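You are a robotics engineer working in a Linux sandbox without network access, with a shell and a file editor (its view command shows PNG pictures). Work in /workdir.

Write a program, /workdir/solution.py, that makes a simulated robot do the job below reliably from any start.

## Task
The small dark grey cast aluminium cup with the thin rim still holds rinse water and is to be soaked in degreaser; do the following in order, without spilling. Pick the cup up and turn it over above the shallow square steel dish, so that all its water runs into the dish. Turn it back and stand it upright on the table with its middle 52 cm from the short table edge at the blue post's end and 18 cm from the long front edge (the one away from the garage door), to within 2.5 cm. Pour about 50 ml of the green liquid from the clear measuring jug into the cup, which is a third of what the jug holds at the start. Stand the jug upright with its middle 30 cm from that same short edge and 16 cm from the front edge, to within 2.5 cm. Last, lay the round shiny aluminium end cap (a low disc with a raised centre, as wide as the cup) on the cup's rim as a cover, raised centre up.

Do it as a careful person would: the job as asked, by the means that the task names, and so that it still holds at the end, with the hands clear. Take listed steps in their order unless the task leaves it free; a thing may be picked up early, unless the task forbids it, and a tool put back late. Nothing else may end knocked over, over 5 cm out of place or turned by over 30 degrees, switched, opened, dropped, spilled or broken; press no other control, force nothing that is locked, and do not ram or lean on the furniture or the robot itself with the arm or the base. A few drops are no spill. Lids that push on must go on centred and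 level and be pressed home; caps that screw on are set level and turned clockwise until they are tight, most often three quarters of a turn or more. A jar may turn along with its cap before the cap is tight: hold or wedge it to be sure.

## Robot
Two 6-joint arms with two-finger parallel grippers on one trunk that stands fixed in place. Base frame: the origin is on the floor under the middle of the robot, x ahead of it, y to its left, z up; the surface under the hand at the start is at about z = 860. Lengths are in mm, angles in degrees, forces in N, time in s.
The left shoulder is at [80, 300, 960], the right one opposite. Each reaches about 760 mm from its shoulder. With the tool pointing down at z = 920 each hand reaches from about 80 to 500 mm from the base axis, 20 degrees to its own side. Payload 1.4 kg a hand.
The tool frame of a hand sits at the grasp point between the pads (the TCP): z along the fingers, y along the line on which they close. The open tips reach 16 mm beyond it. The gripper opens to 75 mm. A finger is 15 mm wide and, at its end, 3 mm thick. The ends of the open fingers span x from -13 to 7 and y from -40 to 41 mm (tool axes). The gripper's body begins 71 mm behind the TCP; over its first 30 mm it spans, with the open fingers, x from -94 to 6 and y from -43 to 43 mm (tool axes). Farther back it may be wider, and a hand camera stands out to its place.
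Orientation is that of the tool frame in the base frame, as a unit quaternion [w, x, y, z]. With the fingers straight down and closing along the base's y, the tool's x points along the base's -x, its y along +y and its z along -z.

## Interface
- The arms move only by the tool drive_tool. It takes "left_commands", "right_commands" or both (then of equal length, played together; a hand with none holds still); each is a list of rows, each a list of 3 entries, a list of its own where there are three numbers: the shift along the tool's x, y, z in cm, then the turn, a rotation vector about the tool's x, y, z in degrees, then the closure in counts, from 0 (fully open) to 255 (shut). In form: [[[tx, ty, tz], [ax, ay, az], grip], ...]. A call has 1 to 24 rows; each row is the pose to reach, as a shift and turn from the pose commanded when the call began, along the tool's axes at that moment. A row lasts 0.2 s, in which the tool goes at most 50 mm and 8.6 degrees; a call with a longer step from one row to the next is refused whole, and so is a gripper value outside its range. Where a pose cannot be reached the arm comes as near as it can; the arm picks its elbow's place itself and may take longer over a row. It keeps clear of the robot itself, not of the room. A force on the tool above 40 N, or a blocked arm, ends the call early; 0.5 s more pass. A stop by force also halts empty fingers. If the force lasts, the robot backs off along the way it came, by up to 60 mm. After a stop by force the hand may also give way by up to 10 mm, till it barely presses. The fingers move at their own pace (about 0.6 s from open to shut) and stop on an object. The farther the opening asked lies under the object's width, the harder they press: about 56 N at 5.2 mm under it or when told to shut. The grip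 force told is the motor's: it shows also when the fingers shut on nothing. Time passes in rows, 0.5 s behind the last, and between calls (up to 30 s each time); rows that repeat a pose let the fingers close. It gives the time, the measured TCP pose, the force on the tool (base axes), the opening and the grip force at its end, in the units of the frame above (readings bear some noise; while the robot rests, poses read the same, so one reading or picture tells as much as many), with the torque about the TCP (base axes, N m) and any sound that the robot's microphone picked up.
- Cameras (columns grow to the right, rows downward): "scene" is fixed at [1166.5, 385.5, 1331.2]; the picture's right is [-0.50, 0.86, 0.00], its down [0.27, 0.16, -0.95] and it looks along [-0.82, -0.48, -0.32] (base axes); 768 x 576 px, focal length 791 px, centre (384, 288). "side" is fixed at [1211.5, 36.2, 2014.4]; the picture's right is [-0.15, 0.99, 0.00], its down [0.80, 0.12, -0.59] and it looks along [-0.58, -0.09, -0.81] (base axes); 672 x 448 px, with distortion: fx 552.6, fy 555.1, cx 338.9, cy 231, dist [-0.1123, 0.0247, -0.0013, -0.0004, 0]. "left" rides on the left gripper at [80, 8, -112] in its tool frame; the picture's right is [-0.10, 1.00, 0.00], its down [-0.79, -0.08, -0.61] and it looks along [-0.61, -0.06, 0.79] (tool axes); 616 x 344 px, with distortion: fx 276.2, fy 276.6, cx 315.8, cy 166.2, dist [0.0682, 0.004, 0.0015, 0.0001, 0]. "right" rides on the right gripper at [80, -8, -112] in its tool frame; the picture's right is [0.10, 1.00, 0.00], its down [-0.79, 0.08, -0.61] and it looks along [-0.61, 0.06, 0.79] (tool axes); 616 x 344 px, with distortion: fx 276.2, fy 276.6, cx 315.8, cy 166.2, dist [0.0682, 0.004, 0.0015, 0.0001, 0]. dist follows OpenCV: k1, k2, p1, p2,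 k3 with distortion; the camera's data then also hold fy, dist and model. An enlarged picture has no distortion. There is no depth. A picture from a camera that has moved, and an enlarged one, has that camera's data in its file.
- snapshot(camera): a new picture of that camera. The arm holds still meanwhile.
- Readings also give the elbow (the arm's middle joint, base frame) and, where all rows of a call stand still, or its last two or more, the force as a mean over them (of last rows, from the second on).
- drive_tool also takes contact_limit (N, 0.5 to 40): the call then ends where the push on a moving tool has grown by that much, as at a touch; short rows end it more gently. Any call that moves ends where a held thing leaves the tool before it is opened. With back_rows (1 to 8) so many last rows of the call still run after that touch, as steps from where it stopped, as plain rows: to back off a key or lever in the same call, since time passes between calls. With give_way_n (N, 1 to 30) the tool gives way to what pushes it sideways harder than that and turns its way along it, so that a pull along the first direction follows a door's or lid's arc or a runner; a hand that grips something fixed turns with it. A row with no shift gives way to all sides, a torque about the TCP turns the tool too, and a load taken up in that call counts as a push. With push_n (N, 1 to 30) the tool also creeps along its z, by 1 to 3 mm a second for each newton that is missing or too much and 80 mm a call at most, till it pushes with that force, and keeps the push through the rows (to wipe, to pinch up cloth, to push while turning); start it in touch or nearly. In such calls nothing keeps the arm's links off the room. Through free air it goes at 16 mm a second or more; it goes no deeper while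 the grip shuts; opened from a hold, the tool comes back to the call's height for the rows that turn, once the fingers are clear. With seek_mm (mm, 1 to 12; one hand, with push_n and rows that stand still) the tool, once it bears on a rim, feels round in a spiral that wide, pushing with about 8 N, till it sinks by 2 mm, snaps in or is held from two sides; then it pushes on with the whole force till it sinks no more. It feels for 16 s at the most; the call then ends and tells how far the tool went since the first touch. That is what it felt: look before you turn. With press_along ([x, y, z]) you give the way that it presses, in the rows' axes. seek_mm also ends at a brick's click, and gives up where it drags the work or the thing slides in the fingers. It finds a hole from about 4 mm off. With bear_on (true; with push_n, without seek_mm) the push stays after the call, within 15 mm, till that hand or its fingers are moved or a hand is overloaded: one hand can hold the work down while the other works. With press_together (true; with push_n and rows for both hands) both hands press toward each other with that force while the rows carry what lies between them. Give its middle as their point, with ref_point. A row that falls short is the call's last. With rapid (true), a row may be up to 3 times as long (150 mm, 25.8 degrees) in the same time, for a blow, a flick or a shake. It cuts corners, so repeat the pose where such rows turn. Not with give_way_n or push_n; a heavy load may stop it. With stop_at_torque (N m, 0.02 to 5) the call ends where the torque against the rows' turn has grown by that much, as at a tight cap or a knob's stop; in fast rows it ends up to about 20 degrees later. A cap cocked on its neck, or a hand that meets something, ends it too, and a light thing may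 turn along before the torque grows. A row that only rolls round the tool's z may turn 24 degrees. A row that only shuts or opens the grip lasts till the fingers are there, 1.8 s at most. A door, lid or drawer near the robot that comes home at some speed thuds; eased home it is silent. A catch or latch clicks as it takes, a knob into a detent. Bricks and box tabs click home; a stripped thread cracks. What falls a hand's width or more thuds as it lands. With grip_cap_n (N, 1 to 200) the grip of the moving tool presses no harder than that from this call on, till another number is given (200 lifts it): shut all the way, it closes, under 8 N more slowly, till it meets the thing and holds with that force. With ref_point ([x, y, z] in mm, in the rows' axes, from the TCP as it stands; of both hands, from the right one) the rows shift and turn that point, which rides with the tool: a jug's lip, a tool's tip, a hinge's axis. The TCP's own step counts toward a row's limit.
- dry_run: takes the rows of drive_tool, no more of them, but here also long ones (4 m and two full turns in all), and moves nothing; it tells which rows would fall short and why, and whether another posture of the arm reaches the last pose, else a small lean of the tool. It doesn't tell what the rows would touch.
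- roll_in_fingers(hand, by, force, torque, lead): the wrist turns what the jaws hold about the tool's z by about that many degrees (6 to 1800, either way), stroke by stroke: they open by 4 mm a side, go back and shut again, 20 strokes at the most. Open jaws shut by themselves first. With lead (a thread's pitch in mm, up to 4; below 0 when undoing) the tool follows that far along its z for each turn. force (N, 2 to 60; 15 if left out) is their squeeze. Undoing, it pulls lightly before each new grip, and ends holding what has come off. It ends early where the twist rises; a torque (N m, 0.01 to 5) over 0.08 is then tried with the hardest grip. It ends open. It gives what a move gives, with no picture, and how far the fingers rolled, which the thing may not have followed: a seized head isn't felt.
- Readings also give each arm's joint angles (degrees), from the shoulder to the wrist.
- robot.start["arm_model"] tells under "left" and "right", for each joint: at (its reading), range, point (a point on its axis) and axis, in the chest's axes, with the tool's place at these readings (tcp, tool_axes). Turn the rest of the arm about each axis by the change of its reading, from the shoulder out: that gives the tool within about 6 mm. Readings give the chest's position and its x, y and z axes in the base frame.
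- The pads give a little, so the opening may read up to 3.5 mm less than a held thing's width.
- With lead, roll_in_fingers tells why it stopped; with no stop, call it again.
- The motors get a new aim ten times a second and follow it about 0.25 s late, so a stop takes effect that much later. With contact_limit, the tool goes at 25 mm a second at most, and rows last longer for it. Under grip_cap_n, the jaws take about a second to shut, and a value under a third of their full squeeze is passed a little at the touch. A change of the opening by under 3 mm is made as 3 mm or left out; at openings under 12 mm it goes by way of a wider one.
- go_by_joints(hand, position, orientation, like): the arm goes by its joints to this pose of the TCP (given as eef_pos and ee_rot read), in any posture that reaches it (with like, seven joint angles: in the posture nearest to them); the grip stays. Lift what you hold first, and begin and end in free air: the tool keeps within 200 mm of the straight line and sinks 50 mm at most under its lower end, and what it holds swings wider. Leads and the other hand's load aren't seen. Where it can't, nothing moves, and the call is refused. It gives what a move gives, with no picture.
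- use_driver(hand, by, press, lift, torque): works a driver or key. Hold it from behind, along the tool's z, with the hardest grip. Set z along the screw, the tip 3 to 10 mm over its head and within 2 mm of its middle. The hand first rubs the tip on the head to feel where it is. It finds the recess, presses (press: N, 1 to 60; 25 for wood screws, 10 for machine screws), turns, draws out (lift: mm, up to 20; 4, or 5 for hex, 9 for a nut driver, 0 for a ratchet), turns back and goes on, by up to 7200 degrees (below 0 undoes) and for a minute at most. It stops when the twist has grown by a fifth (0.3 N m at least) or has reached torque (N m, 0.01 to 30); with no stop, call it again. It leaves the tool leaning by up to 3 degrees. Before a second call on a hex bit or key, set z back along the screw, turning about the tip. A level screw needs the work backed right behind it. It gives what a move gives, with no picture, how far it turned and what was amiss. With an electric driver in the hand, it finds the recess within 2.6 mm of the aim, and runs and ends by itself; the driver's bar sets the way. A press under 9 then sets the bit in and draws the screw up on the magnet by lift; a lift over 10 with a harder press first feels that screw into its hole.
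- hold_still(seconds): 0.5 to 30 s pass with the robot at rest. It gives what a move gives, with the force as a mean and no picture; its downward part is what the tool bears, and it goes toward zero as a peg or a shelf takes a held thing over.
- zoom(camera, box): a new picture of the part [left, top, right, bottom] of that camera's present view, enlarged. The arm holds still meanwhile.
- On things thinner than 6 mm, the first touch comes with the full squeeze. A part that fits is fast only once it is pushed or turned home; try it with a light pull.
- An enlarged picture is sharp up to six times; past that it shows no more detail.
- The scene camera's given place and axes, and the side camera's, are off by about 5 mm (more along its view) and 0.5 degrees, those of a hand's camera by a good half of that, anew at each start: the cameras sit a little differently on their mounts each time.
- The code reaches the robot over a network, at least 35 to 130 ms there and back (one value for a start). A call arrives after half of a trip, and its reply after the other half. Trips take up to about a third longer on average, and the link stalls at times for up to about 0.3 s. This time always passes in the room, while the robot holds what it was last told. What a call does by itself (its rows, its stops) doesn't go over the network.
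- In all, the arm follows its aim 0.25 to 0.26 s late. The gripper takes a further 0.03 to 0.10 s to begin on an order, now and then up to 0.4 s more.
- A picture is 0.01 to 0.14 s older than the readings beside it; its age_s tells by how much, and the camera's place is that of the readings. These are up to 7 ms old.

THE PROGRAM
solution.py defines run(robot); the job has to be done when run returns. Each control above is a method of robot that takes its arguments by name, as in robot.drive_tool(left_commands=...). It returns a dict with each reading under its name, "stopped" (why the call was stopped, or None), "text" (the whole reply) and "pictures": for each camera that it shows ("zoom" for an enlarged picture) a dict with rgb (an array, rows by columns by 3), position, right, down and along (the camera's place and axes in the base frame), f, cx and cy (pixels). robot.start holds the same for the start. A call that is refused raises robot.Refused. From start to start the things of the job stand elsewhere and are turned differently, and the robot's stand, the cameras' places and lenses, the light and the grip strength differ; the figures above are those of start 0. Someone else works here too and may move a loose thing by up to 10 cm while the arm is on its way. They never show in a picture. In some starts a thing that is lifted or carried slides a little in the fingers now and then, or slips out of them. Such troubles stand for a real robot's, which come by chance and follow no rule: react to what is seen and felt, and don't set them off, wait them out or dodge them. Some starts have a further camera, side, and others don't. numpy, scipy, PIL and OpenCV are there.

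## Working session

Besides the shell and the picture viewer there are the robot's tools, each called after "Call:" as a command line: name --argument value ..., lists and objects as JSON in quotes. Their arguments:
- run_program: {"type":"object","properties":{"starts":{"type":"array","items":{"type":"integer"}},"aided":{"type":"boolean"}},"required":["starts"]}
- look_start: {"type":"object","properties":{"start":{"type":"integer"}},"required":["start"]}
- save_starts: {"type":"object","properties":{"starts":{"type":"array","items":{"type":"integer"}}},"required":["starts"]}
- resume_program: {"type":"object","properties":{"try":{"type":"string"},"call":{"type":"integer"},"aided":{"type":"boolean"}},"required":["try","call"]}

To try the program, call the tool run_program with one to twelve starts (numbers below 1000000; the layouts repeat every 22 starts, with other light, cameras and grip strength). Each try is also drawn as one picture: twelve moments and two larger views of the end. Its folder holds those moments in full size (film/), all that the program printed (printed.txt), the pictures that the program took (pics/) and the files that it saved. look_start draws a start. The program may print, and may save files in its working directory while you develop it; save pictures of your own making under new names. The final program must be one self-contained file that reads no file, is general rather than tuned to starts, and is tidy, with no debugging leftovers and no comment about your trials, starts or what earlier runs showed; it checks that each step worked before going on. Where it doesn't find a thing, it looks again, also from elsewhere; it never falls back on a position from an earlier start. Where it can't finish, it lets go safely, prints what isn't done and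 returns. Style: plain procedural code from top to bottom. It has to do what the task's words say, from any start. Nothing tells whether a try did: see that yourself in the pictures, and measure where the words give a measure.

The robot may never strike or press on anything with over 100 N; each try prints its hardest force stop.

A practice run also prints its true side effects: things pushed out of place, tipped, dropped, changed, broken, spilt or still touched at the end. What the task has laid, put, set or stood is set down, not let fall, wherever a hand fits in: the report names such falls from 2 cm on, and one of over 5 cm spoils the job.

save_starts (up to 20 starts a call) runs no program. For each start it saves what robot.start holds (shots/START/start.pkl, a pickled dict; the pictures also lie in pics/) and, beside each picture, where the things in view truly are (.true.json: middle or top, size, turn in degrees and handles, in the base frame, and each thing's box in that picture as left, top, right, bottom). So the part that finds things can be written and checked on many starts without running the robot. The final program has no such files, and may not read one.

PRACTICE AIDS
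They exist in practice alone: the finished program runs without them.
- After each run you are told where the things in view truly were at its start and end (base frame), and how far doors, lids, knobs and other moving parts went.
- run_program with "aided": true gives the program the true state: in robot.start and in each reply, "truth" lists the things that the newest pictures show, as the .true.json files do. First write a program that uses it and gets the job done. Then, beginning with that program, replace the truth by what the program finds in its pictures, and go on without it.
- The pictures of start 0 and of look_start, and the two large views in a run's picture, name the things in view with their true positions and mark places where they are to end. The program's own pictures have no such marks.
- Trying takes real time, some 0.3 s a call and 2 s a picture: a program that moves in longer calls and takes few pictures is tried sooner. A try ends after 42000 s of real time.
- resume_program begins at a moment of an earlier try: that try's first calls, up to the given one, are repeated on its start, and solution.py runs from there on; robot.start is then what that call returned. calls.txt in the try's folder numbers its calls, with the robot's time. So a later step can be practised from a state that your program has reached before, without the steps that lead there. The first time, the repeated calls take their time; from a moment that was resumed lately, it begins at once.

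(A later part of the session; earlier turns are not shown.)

View /tmp/a.png

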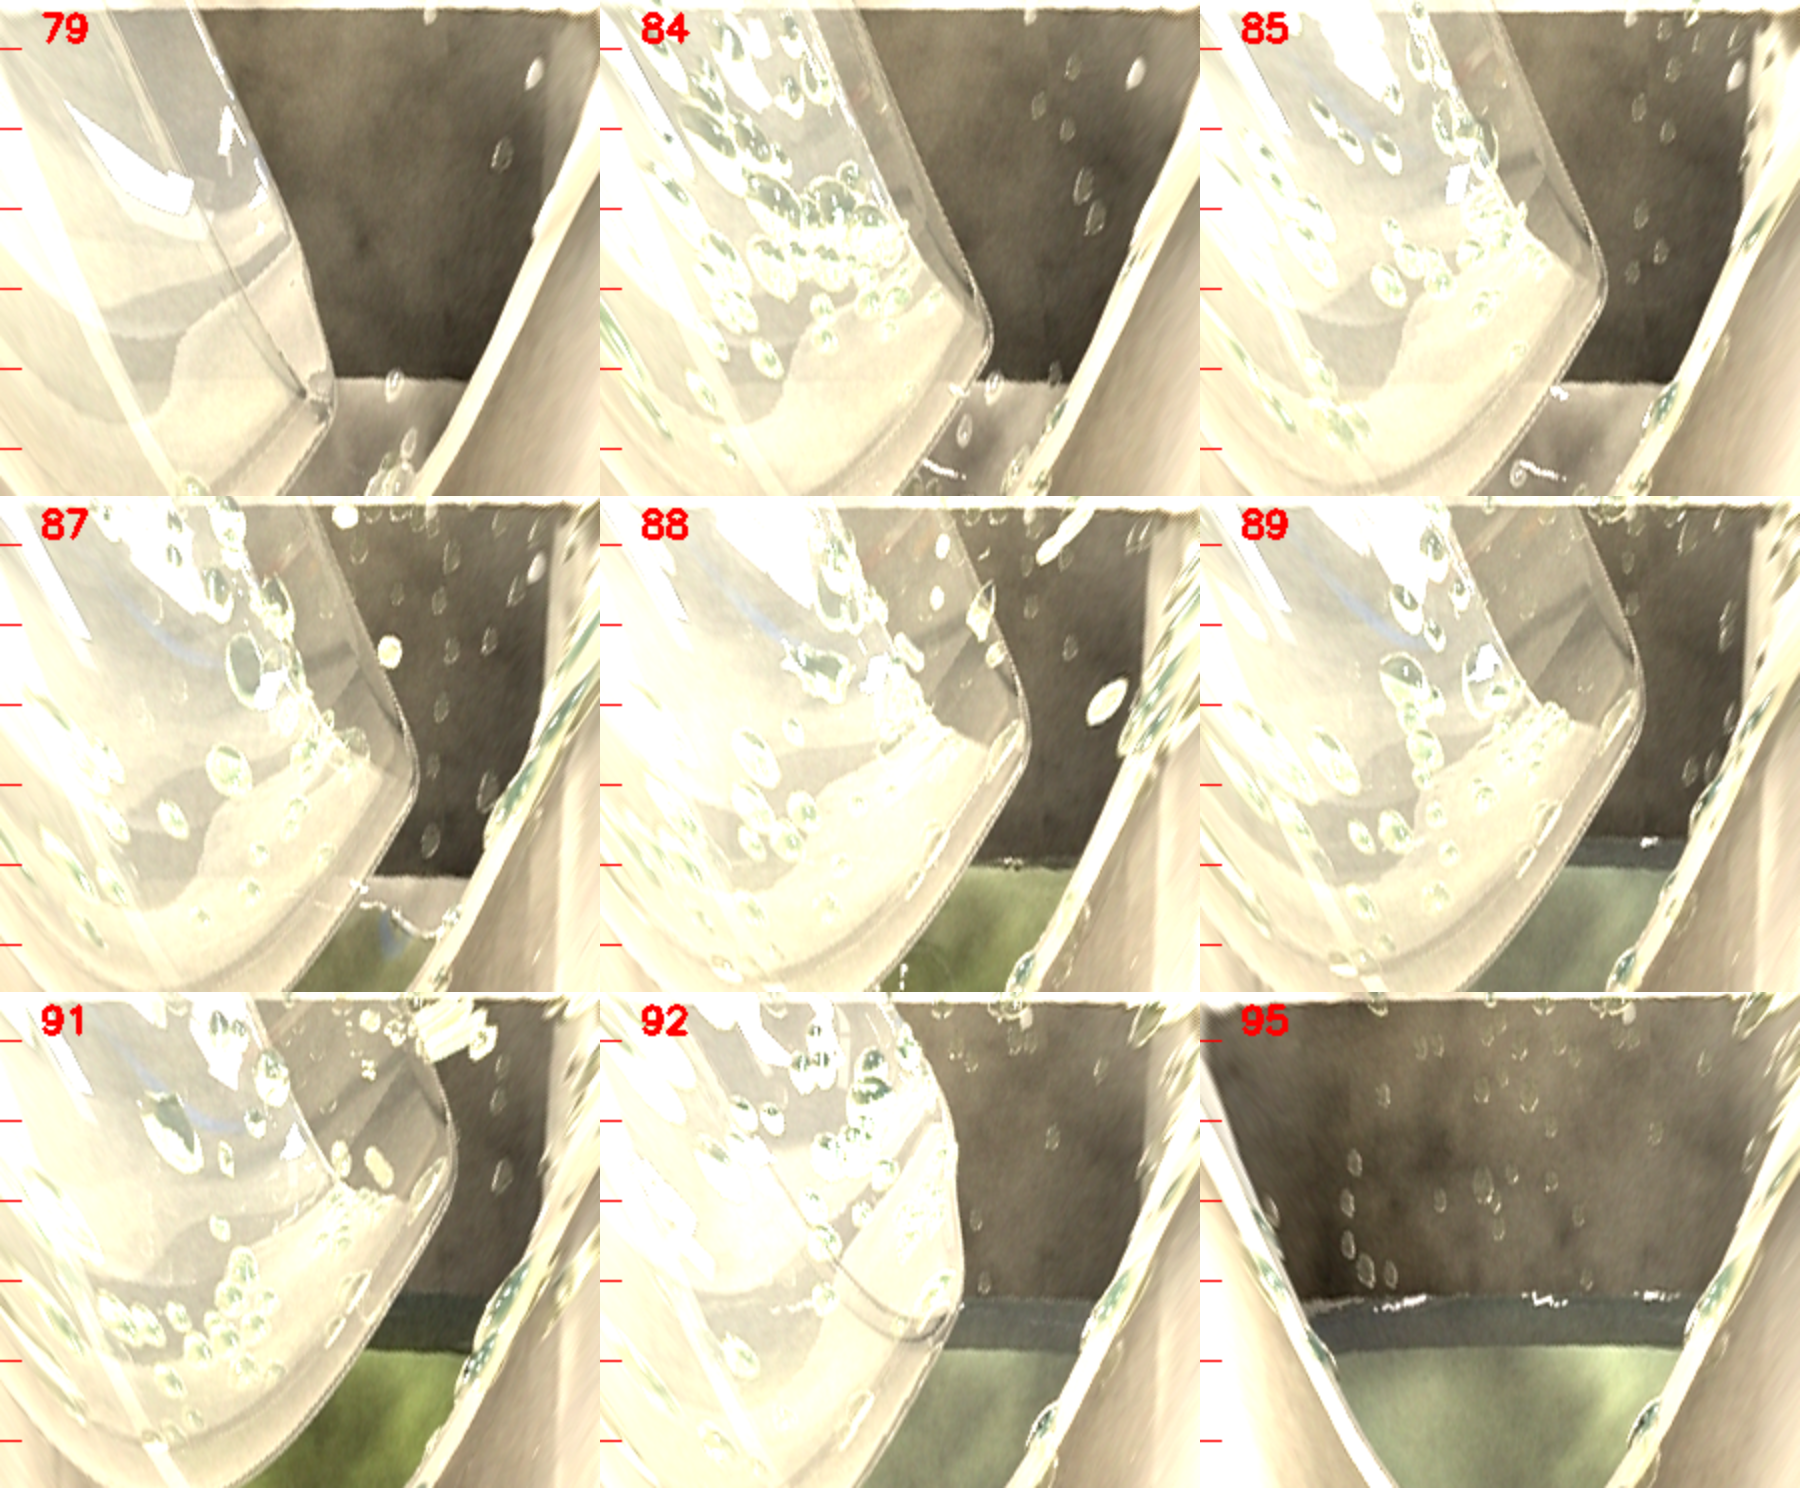

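```bash
cd /workdir/dev && ls -la . src && cat build.sh ed.py && cat src/10_head.py src/20_arm.py
```

```text
.:
total 160
drwxr-xr-x 3 agent agent 4096 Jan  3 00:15 .
drwxr-xr-x 8 agent agent 4096 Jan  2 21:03 ..
-rw-r--r-- 1 agent agent 1979 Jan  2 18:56 aik.py
-rw-r--r-- 1 agent agent 5038 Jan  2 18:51 base.py
-rwxr-xr-x 1 agent agent  305 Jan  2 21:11 build.sh
-rw-r--r-- 1 agent agent  540 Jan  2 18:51 e1.py
-rw-r--r-- 1 agent agent 2102 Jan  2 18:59 e2.py
-rw-r--r-- 1 agent agent  462 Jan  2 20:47 e3.py
-rw-r--r-- 1 agent agent  571 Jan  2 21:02 e4.py
-rw-r--r-- 1 agent agent  586 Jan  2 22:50 ed.py
-rw-r--r-- 1 agent agent  888 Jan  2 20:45 geo1.py
-rw-r--r-- 1 agent agent 1147 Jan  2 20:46 geo2.py
-rw-r--r-- 1 agent agent  913 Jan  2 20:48 geo3.py
-rw-r--r-- 1 agent agent 2678 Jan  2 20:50 geo4.py
-rw-r--r-- 1 agent agent 3180 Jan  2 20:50 geo5.py
-rw-r--r-- 1 agent agent 4631 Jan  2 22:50 hooks.py
-rw-r--r-- 1 agent agent 3058 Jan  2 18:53 manh.py
-rw-r--r-- 1 agent agent 1571 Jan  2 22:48 off.py
-rw-r--r-- 1 agent agent 1223 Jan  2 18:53 ortho.py
-rw-r--r-- 1 agent agent  959 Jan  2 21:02 piv.py
-rw-r--r-- 1 agent agent 1087 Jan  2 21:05 piv2.py
-rw-r--r-- 1 agent agent 1390 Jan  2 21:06 piv3.py
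-rw-r--r-- 1 agent agent 1157 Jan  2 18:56 search1.py
-rw-r--r-- 1 agent agent 1476 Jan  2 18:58 search2.py
-rw-r--r-- 1 agent agent 1341 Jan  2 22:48 show.py
drwxr-xr-x 2 agent agent 4096 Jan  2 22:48 src
-rw-r--r-- 1 agent agent 1293 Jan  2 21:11 t_cal.py
-rw-r--r-- 1 agent agent  731 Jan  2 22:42 t_find.py
-rw-r--r-- 1 agent agent 1041 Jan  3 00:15 t_jug.py
-rw-r--r-- 1 agent agent  823 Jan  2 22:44 t_ortho.py
-rw-r--r-- 1 agent agent 2722 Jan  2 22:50 t_plan.py
-rw-r--r-- 1 agent agent 1454 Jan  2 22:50 t_watch.py
-rw-r--r-- 1 agent agent  979 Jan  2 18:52 tile.py
-rw-r--r-- 1 agent agent 2591 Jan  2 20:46 vis0.py
-rw-r--r-- 1 agent agent 2451 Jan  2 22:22 x1.py
-rw-r--r-- 1 agent agent 1031 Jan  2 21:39 x2.py
-rw-r--r-- 1 agent agent 2599 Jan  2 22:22 x3.py
-rw-r--r-- 1 agent agent 3557 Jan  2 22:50 x4.py

src:
total 72
drwxr-xr-x 2 agent agent  4096 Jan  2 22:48 .
drwxr-xr-x 3 agent agent  4096 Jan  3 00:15 ..
-rw-r--r-- 1 agent agent  5594 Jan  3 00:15 10_head.py
-rw-r--r-- 1 agent agent 13886 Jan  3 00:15 20_arm.py
-rw-r--r-- 1 agent agent 16808 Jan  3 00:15 30_see.py
-rw-r--r-- 1 agent agent  7519 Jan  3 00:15 40_find.py
-rw-r--r-- 1 agent agent  5357 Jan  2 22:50 50_hold.py
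-rw-r--r-- 1 agent agent  3070 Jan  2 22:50 60_pour.py
#!/bin/sh
# usage: build.sh [dev tail files...]  -> /workdir/solution.py ; /tmp/lib/sol.py (importable)
cd /workdir/dev; mkdir -p /tmp/lib
cat src/*.py > /tmp/lib/sol.py
cat src/*.py "$@" > /workdir/solution.py
python -m py_compile /workdir/solution.py && echo built $(wc -l < /workdir/solution.py) lines
def sub(f,a,b,n=1):
    f=f if '.' in f else __import__('glob').glob(f'/workdir/dev/src/{f}*')[0]
    s=open(f).read(); assert s.count(a)==n,(f,a,s.count(a)); open(f,'w').write(s.replace(a,b))
def func(f,name,new):
    """replace a top-level function (or delete it with '')"""
    import re
    f=f if '.' in f else __import__('glob').glob(f'/workdir/dev/src/{f}*')[0]
    s=open(f).read(); a=s.index(f'def {name}('); m=re.search(r'\n\n\n(?=\S)',s[a:]); b=a+m.end() if m else len(s)
    new=new.strip('\n'); open(f,'w').write(s[:a]+(new+('\n\n\n' if m else '\n') if new else '')+s[b:])
"""Empty the cup into the dish, stand it at its place, pour degreaser in and cover it.

All seeing is done with the hand cameras, by fitting the outlines of the things to the edges in
the pictures. A Kalman filter learns how far each arm's readings are off from those fits and from
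the room's straight lines. Lengths are in mm and angles in degrees. A pose is (position, axes). A
thing's own frame has its origin in the middle of its foot, and the jug's x points at its spout.
"""
import cv2
import numpy as np
from scipy.spatial import KDTree
from scipy.spatial.transform import Rotation

TABLE = 860.0
HANDS = ("left", "right")
OTHER = {"left": "right", "right": "left"}
X, Y, Z = np.eye(3)

# Goals, as distances from the table's front edge and from its short edge.
GOALS = {"cup": (180.0, 520.0), "jug": (160.0, 300.0)}
DOSE_ML = 50.0

# The room that each thing takes up, as upright cylinders: x, y, radius, bottom, top.
SOLIDS = {
    "cup": [(0, 0, 31, 0, 55)],
    "cap": [(0, 0, 31, 0, 16)],
    "dish": [(0, 0, 62, 0, 12)] + [(x, y, 24, 0, 12) for x in (-38, 38) for y in (-38, 38)],
    "jug": [(0, 0, 53, 0, 40), (0, 0, 57, 55, 95), (0, 0, 60, 110, 145), (55, 0, 17, 135, 145),
            (-72, 0, 13, 125, 140), (-92, 0, 12, 30, 140)],
}
HEIGHT = {"cup": 55.0, "cap": 15.0, "dish": 12.0, "jug": 145.0}
# Balls that cover a finger (y from its pad) and the rest of the hand: x, y, z, radius.
FINGER_BALLS = np.array([(1, 2, 11, 6), (-1, 3, -2, 8), (-2, 4, -16, 9), (-19, 4, -16, 9),
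                         (-6, 7, -36, 13), (-36, 7, -36, 13), (-8, 11, -56, 16),
                         (-44, 11, -56, 16), (-79, 11, -60, 16)], float)
BODY_BALLS = np.array([(x, y, -86, 25) for x in (-17, -71) for y in (-26, 26)]
                      + [(80, 0, -112, 20), (40, 0, -128, 18), (-44, 0, -130, 36),
                         (-44, 0, -175, 42), (-100, 0, -166, 36)], float)

# Where the filter keeps its unknowns. Per arm: six joint offsets, the shift of the camera on its
# mount and the shift of the arm's base. Per thing, and for the table's corner: x and y.
SLOTS = {"left": slice(0, 12), "right": slice(12, 24), "cup": slice(24, 26), "cap": slice(26, 28),
         "dish": slice(28, 30), "jug": slice(30, 32), "corner": slice(32, 34)}
ARM_DOUBT = np.array([0.6, 0.7, 0.7, 1.6, 1.6, 1.6, 4, 4, 4, 20, 20, 20])
TIP_DOUBT = 3.0
ARM_DRIFT = np.array([0.08, 0.05, 0.05, 0.15, 0.15, 0.2, 0, 0, 0, 0.4, 0.4, 0.4])
MOST_SLACK = np.array([2.5, 4, 4, 7, 7, 7])
FINGER_BIAS = np.array([-2.9, -1.1, 0.1])

# Views of the table: swing towards the other arm, reach, height and pitch of the hand.
VIEWS = {"left": [(0, 320, 250, 30), (32, 330, 250, 26), (-15, 220, 200, 8), (10, 210, 200, 8)],
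         "right": [(32, 330, 250, 26), (0, 320, 250, 30), (15, 250, 220, 16), (0, 210, 200, 8)]}
MORE_VIEWS = [(-12, 280, 230, 24), (14, 340, 260, 26), (45, 300, 240, 20), (22, 220, 200, 8)]
PARKED = (-15, 220, 210, 10)
WATCHER = {"jug": "left", "dish": "right", "cup": "right", "cap": "right"}
GOOD_FIT = {"cup": 0.45, "cap": 0.42, "dish": 0.38, "jug": 0.27}

# Grips: pitches of the fingers, best first; openings before and during the hold.
PITCHES = {"cup": (52, 55, 58, 48, 44), "cap": (45, 48, 51, 54, 40, 35), "jug": (66, 70, 62)}
WIDE = {"cup": 75, "cap": 75, "jug": 30}
HELD = {"cup": (57, 65), "cap": (57, 65), "jug": (6, 14)}
LOAD_DOUBT = {"cup": 0.4, "cap": 0.2, "jug": 1.0}
CARRY_PACE = 0.5

SPOUT = np.array([70.0, 0, 144])
SCALE_MARKS = (120.4, 107.0, 93.5, 79.7, 65.2, 50.4, 34.7)
CUP_BORE = 28.0

link = {}
arms = {}
belief = {}
headings = {}
progress = {}


class Trouble(Exception):
    """A step has not gone as planned."""


# ---------------------------------------------------------------- geometry

def turn(vector):
    """Rotation matrices from rotation vectors."""
    vector = np.asarray(vector, float)
    matrices = Rotation.from_rotvec(vector.reshape(-1, 3), degrees=True).as_matrix()
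    return matrices.reshape(vector.shape + (3,))


def about(axis, angle):
    return turn(np.asarray(angle, float)[..., None] * axis)


def turn_vector(matrix):
    return Rotation.from_matrix(matrix).as_rotvec(degrees=True)


def apply(matrix, vector):
    return (matrix @ np.asarray(vector, float)[..., None])[..., 0]


def length(vector):
    return np.linalg.norm(vector, axis=-1)


def unit(vector):
    return vector / (length(vector)[..., None] + 1e-12)


def level(azimuth):
    """The horizontal unit vector with that azimuth."""
    angle = np.radians(azimuth)
    return np.stack([np.cos(angle), np.sin(angle), 0 * angle], -1)


def azimuth_of(vector):
    return np.degrees(np.arctan2(vector[..., 1], vector[..., 0]))


def tilt_of(axes):
    return np.degrees(np.arccos(np.clip(axes[..., 2, 2], -1, 1)))


def wrapped(angle):
    return (angle + 180) % 360 - 180


def tool_axes(azimuth, pitch):
    """The fingers point towards the azimuth, raised by pitch from straight down."""
    return about(Z, azimuth) @ about(Y, 180 - np.asarray(pitch, float))


def compose(outer, inner):
    return outer[0] + apply(outer[1], inner[0]), outer[1] @ inner[1]


def inverse(pose):
    back = np.swapaxes(pose[1], -1, -2)
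    return -apply(back, pose[0]), back


def shifted(pose, shift):
    return pose[0] + shift, pose[1]


def between(start, end):
    """Closely spaced poses on the straight way from one pose to another."""
    swing = turn_vector(end[1] @ start[1].T)
    count = 2 + int(max(length(end[0] - start[0]) / 8, length(swing) / 3))
    share = np.linspace(0, 1, count)[:, None]
    return start[0] + share * (end[0] - start[0]), turn(share * swing) @ start[1]


# ---------------------------------------------------------------- the arms

def set_up(robot):
    link.update(robot=robot, readings=robot.start)
    headings.clear()
    progress.clear()
    doubt = np.r_[ARM_DOUBT, ARM_DOUBT, np.full(10, 1000.0)]
    belief.update(mean=np.zeros(len(doubt)), cov=np.diag(doubt ** 2))
    for hand in HANDS:
        model = robot.start["arm_model"][hand]
        used = [0, 1, 3, 4, 5, 6]
        points = np.array(model["point"])[used] + robot.start["chest position"]
        at = np.array(model["at"])[used]
        axes = Rotation.from_matrix(np.array(model["tool_axes"]).T).as_matrix()
        tcp = np.array(model["tcp"]) + robot.start["chest position"]
        wrist = points[5] + axes[:, 2] * ((points[4] - points[5]) @ axes[:, 2])
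        outward = np.cross(model["axis"][1], Z)
        forearm = points[3] - points[2]
        picture = robot.start["pictures"][hand]
        arms[hand] = {
            "base": np.r_[points[0, :2], points[1, 2]],
            "offset": (points[1] - points[0]) @ outward,
            "links": (length(points[2] - points[1]), length(forearm), length(wrist - points[3])),
            "bend": np.degrees(np.arctan2(forearm @ outward, forearm[2])) - at[1] - at[2],
            "wrist": axes.T @ (wrist - tcp),
            "range": np.array(model["range"])[used] - np.array([0, 0, 0, 0, 90, 0])[:, None],
            "mount": compose(inverse(read_pose(hand)), camera_pose(picture)),
            "commanded": read_pose(hand),
            "slack": np.zeros(6),
            "grip": 0,
            "load": None,
        }
        tip = read_pose(hand)
        rows = np.zeros((3, len(doubt)))
        rows[:, SLOTS[hand]] = (corrected(hand, tip, np.eye(12))[0] - tip[0]).T
        learn(rows, np.zeros(3), TIP_DOUBT ** 2 * np.eye(3))


def read_pose(hand):
    w, x, y, z = link["readings"][hand + "_ee_rot"]
    return np.array(link["readings"][hand + "_eef_pos"]), Rotation.from_quat([x, y, z, w]).as_matrix()


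def opening(hand):
    return link["readings"][hand + "_opening"]


def skeleton(hand, joints):
    """The tool's pose, the elbow and the end of the forearm at these joint angles."""
    arm = arms[hand]
    yaw, shoulder, elbow, pitch, swivel, roll = np.moveaxis(joints, -1, 0)
    plane = about(Z, yaw)
    points = [arm["base"] + arm["offset"] * plane[..., 0]]
    leans = (shoulder, shoulder + elbow + arm["bend"], shoulder + elbow + pitch)
    for size, lean in zip(arm["links"], leans):
        points.append(points[-1] + size * (plane @ about(Y, lean))[..., 2])
    axes = plane @ about(Y, leans[2]) @ about(X, -swivel) @ about(Z, roll)
    return (points[3] - axes @ arm["wrist"], axes), points[1], points[2]


def forward(hand, joints):
    return skeleton(hand, joints)[0]


def backward(hand, pose):
    """Joint angles for a pose of the tool, and by how many degrees they stay inside their range."""
    arm = arms[hand]
    position, axes = pose
    upper, fore, last = arm["links"]
    wrist = position + axes @ arm["wrist"] - arm["base"]
    yaw = azimuth_of(wrist)
    local = about(Z, -yaw) @ axes
    lean = np.arctan2(local[..., 0, 2], local[..., 2, 2]) % (2 * np.pi)
    out = length(wrist[..., :2]) - arm["offset"] - last * np.sin(lean)
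    up = wrist[..., 2] - last * np.cos(lean)
    stretch = (out ** 2 + up ** 2 - upper ** 2 - fore ** 2) / (2 * upper * fore)
    fold = np.arccos(np.clip(stretch, -1, 1))
    shoulder = np.arctan2(out, up) - np.arctan2(fore * np.sin(fold), upper + fore * np.cos(fold))
    across = np.cos(lean)[..., None] * local[..., 0, :] - np.sin(lean)[..., None] * local[..., 2, :]
    elbow = fold - np.radians(arm["bend"])
    joints = wrapped(np.degrees(np.stack([
        np.radians(yaw), shoulder, elbow, lean - shoulder - elbow,
        np.arcsin(np.clip(local[..., 1, 2], -1, 1)), np.arctan2(-across[..., 1], across[..., 0])], -1)))
    spare = np.minimum(joints - arm["range"][:, 0], arm["range"][:, 1] - joints).min(-1)
    return joints, np.minimum(spare, np.where(stretch > 1, 100 * (1 - stretch), np.degrees(fold)) - 10)


def errors_of(hand):
    return belief["mean"][SLOTS[hand]]


def corrected(hand, pose, errors):
    """Where the tool truly is when its pose reads as given."""
    position, axes = forward(hand, backward(hand, pose)[0] + errors[..., :6])
    return position + errors[..., 9:], axes


def joints_for(hand, pose):
    """The joint readings at which the tool truly has this pose, and their spare range."""
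    errors = errors_of(hand)
    joints = backward(hand, shifted(pose, -errors[9:]))[0] - errors[:6]
    spare = np.minimum(backward(hand, shifted(pose, -errors[9:]))[1],
                       backward(hand, forward(hand, joints))[1])
    return joints, spare


def true_pose(hand):
    return corrected(hand, read_pose(hand), errors_of(hand))


def aimed_joints(hand):
    return backward(hand, arms[hand]["commanded"])[0] - arms[hand]["slack"]


def aimed_pose(hand):
    return corrected(hand, forward(hand, aimed_joints(hand)), errors_of(hand))


def bearing(hand, point):
    return azimuth_of(point - arms[hand]["base"])


def send(hand, poses, **options):
    """Play commanded poses, one a row. Tells why the call ended early, or gives None."""
    arm = arms[hand]
    shifts, swings = compose(inverse(arm["commanded"]), poses)
    rows = [[(shift / 10).tolist(), swing.tolist(), arm["grip"]]
            for shift, swing in zip(shifts, turn_vector(swings))]
    link["readings"] = reply = link["robot"].drive_tool(**{hand + "_commands": rows}, **options)
    reason = reply["stopped"] or next((key for key in reply if "out of reach" in key), None)
    arm["commanded"] = read_pose(hand) if reason else (poses[0][-1], poses[1][-1])
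    if reason:
        arm["slack"] = np.zeros(6)
    return reason


def drive(hand, joints, pace=1.0):
    """Go through a list of joint readings, easing in and out of each call."""
    joints = np.vstack([backward(hand, arms[hand]["commanded"])[0], joints + arms[hand]["slack"]])
    positions, axes = forward(hand, joints)
    swings = length(turn_vector(axes[1:] @ np.swapaxes(axes[:-1], 1, 2)))
    steps = np.maximum(length(np.diff(positions, axis=0)) / 28, swings / 5) / pace + 1e-6
    marks = np.r_[0, np.cumsum(steps)]
    calls = int(np.ceil(marks[-1] / 23))
    rows = int(np.ceil(marks[-1] / calls)) + 1
    eased = (1 - np.cos(np.pi * np.arange(1, rows + 1) / rows)) / 2
    for call in range(calls):
        wanted = (call + eased) * marks[-1] / calls
        reason = send(hand, forward(hand, np.array([np.interp(wanted, marks, j) for j in joints.T]).T))
        if reason:
            raise Trouble(f"the {hand} arm stopped: {reason}")


def take_up_slack(hand, share):
    """Add part of what the joints lag behind their aim to all further commands."""
    lag = aimed_joints(hand) - backward(hand, read_pose(hand))[0]
    arms[hand]["slack"] = np.clip(arms[hand]["slack"] + share * lag, -MOST_SLACK, MOST_SLACK)


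def settle(hand, tolerance=1.2):
    """Make up for the sag and friction of the joints."""
    wanted = aimed_joints(hand)
    goal = forward(hand, wanted)
    for _ in range(4):
        position, axes = read_pose(hand)
        if max(length(position - goal[0]), 1.5 * length(turn_vector(axes @ goal[1].T))) < tolerance:
            return
        take_up_slack(hand, 0.8)
        drive(hand, wanted[None], 0.3)


def relax(hand):
    """Go to the same aim without making up for a load."""
    wanted = aimed_joints(hand)
    arms[hand]["slack"] = np.zeros(6)
    drive(hand, wanted[None], 0.1)


def follow(hand, poses, pace=1.0):
    joints, spare = joints_for(hand, poses)
    if spare.min() < min(0, spare[0] - 1):
        raise Trouble(f"the {hand} arm cannot reach that far")
    drive(hand, joints, pace)


def go_straight(hand, pose, pace=1.0):
    follow(hand, between(aimed_pose(hand), pose), pace)


def set_grip(hand, width, **options):
    """Move the fingers to an opening, with the arm at rest."""
    arms[hand]["grip"] = int(np.clip(round(255 * (1 - width / 75)), 0, 255))
    position, axes = arms[hand]["commanded"]
    send(hand, (np.array([position] * 3), np.array([axes] * 3)), **options)


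# ---------------------------------------------------------------- keeping clear

def foot_of(name):
    return np.r_[belief["mean"][SLOTS[name]], TABLE + progress.get(name + " raised", 0)]


def pose_of(name):
    return foot_of(name), about(Z, headings[name])


def hull_points(name, pose):
    """Points all round a thing that has this pose."""
    points = np.vstack([[x, y, z] + radius * level(np.arange(0.0, 360, 30 if radius > 30 else 90))
                        for x, y, radius, bottom, top in SOLIDS[name] for z in np.linspace(bottom, top, 3)])
    return pose[0][..., None, :] + points @ np.swapaxes(pose[1], -1, -2)


def gap_to_things(centres, radii, skip=()):
    """The least distance from a set of balls to the things on the table."""
    gap = np.full(centres.shape[:-2], 1000.0)
    for name in headings:
        if name in skip or any(arm["load"] and arm["load"][0] == name for arm in arms.values()):
            continue
        for x, y, radius, _, height in SOLIDS[name]:
            middle = foot_of(name) + about(Z, headings[name]) @ [x, y, 0]
            aside = length((centres - middle)[..., :2]) - radius
            above = centres[..., 2] - middle[2] - height
            outside = np.hypot(np.maximum(aside, 0), np.maximum(above, 0))
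            gap = np.minimum(gap, (outside + np.minimum(np.maximum(aside, above), 0) - radii).min(-1))
    return gap


def arm_balls(hand, pose, width):
    """Centres and radii of balls that cover the hand and the forearm."""
    pad = FINGER_BALLS + [0, width / 2, 0, 0]
    balls = np.vstack([pad, pad * [1, -1, 1, 1], BODY_BALLS])
    centres = pose[0][..., None, :] + balls[:, :3] @ np.swapaxes(pose[1], -1, -2)
    _, elbow, end = skeleton(hand, backward(hand, pose)[0])
    forearm = np.stack([end + share * (elbow - end) for share in np.linspace(0, 1, 5)], -2)
    return np.concatenate([centres, forearm], -2), np.r_[balls[:, 3], np.full(5, 43.0)]


def room_taken(hand, poses):
    """One list of the balls that an arm and its load fill at some poses."""
    centres, radii = arm_balls(hand, poses, opening(hand))
    if arms[hand]["load"]:
        name, seat = arms[hand]["load"]
        points = hull_points(name, compose(poses, seat))
        centres, radii = np.concatenate([centres, points], -2), np.r_[radii, np.full(points.shape[-2], 8.0)]
    return centres.reshape(-1, 3), np.resize(radii, centres.size // 3)


def gap_to_balls(centres, radii, others):
    gaps = [KDTree(others[0][others[1] == radius]).query(centres)[0] - radius for radius in set(others[1])]
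    return (np.min(gaps, axis=0) - radii).min(-1)


def hand_gap(hand, pose, width, skip=()):
    """The least distance from the hand and forearm to the table, the things and the other arm."""
    centres, radii = arm_balls(hand, pose, width)
    return np.min([gap_to_things(centres, radii, skip), (centres[..., 2] - radii).min(-1) - TABLE,
                   gap_to_balls(centres, radii, room_taken(OTHER[hand], true_pose(OTHER[hand]))) - 10], axis=0)


def thing_gap(name, pose, skip=()):
    """The least distance from a carried thing to the table and the things on it."""
    points = hull_points(name, pose)
    return np.minimum(gap_to_things(points, 0, skip + (name,)), points[..., 2].min(-1) - TABLE)


def gap_at(hand, pose):
    gap = hand_gap(hand, pose, opening(hand))
    if arms[hand]["load"]:
        name, seat = arms[hand]["load"]
        gap = np.minimum(gap, thing_gap(name, compose(pose, seat)))
    return gap


def travel(hand, goal, pace=1.0):
    """Go to a pose on the lowest way that keeps clear of everything known."""
    start, errors, best = aimed_pose(hand), errors_of(hand), None
    for lift in (0, 25, 50, 80, 120, 160, 200):
        top = min(start[0][2], goal[0][2]) + lift
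        corners = [shifted(pose, Z * max(0, top - pose[0][2])) for pose in (start, goal)]
        legs = [joints_for(hand, between(a, b))
                for a, b in zip([start] + corners, corners + [goal])]
        if not arms[hand]["load"]:
            count = 2 + int(np.abs(legs[2][0][0] - legs[0][0][-1]).max() / 1.5)
            legs[1] = np.linspace(legs[0][0][-1], legs[2][0][0], count), legs[2][1][:1]
        joints = np.vstack([leg[0] for leg in legs])
        if np.concatenate([leg[1] for leg in legs]).min() < min(0, legs[0][1][0] - 1):
            continue
        poses = corrected(hand, forward(hand, joints), errors)
        gap = gap_at(hand, poses)
        needed = np.minimum(gap[0] + 0.3 * length(poses[0] - start[0]),
                            gap[-1] + 0.3 * length(poses[0] - goal[0]))
        surplus = (gap - np.minimum(needed, 22)).min()
        if best is None or surplus > best[0]:
            best = surplus, joints
        if surplus > -2:
            break
    if best is None or best[0] < -14:
        raise Trouble(f"the {hand} arm has no clear way")
    drive(hand, best[1], pace)


def rise(hand):
    """Lift the hand straight up from the table, pitching it only as much as the wrist needs."""
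    position, axes = aimed_pose(hand)
    points = position + np.arange(0, TABLE + 200 - position[2], 10)[:, None] * Z
    turned = about(level(bearing(hand, position) - 90), np.arange(0.0, 60, 1)) @ axes
    spare = joints_for(hand, (points[:, None] + 0 * turned[..., 0], turned + 0 * points[:, None, None]))[1]
    follow(hand, (points, turned[np.maximum.accumulate((spare > 4).argmax(1))]))


def polar_pose(hand, inward, reach, height, pitch):
    """A pose straight out from the shoulder, swung towards the other arm by an angle."""
    azimuth = -inward if hand == "left" else inward
    position = arms[hand]["base"] * [1, 1, 0] + reach * level(float(azimuth)) + (TABLE + height) * Z
    return position, tool_axes(azimuth, pitch)
```

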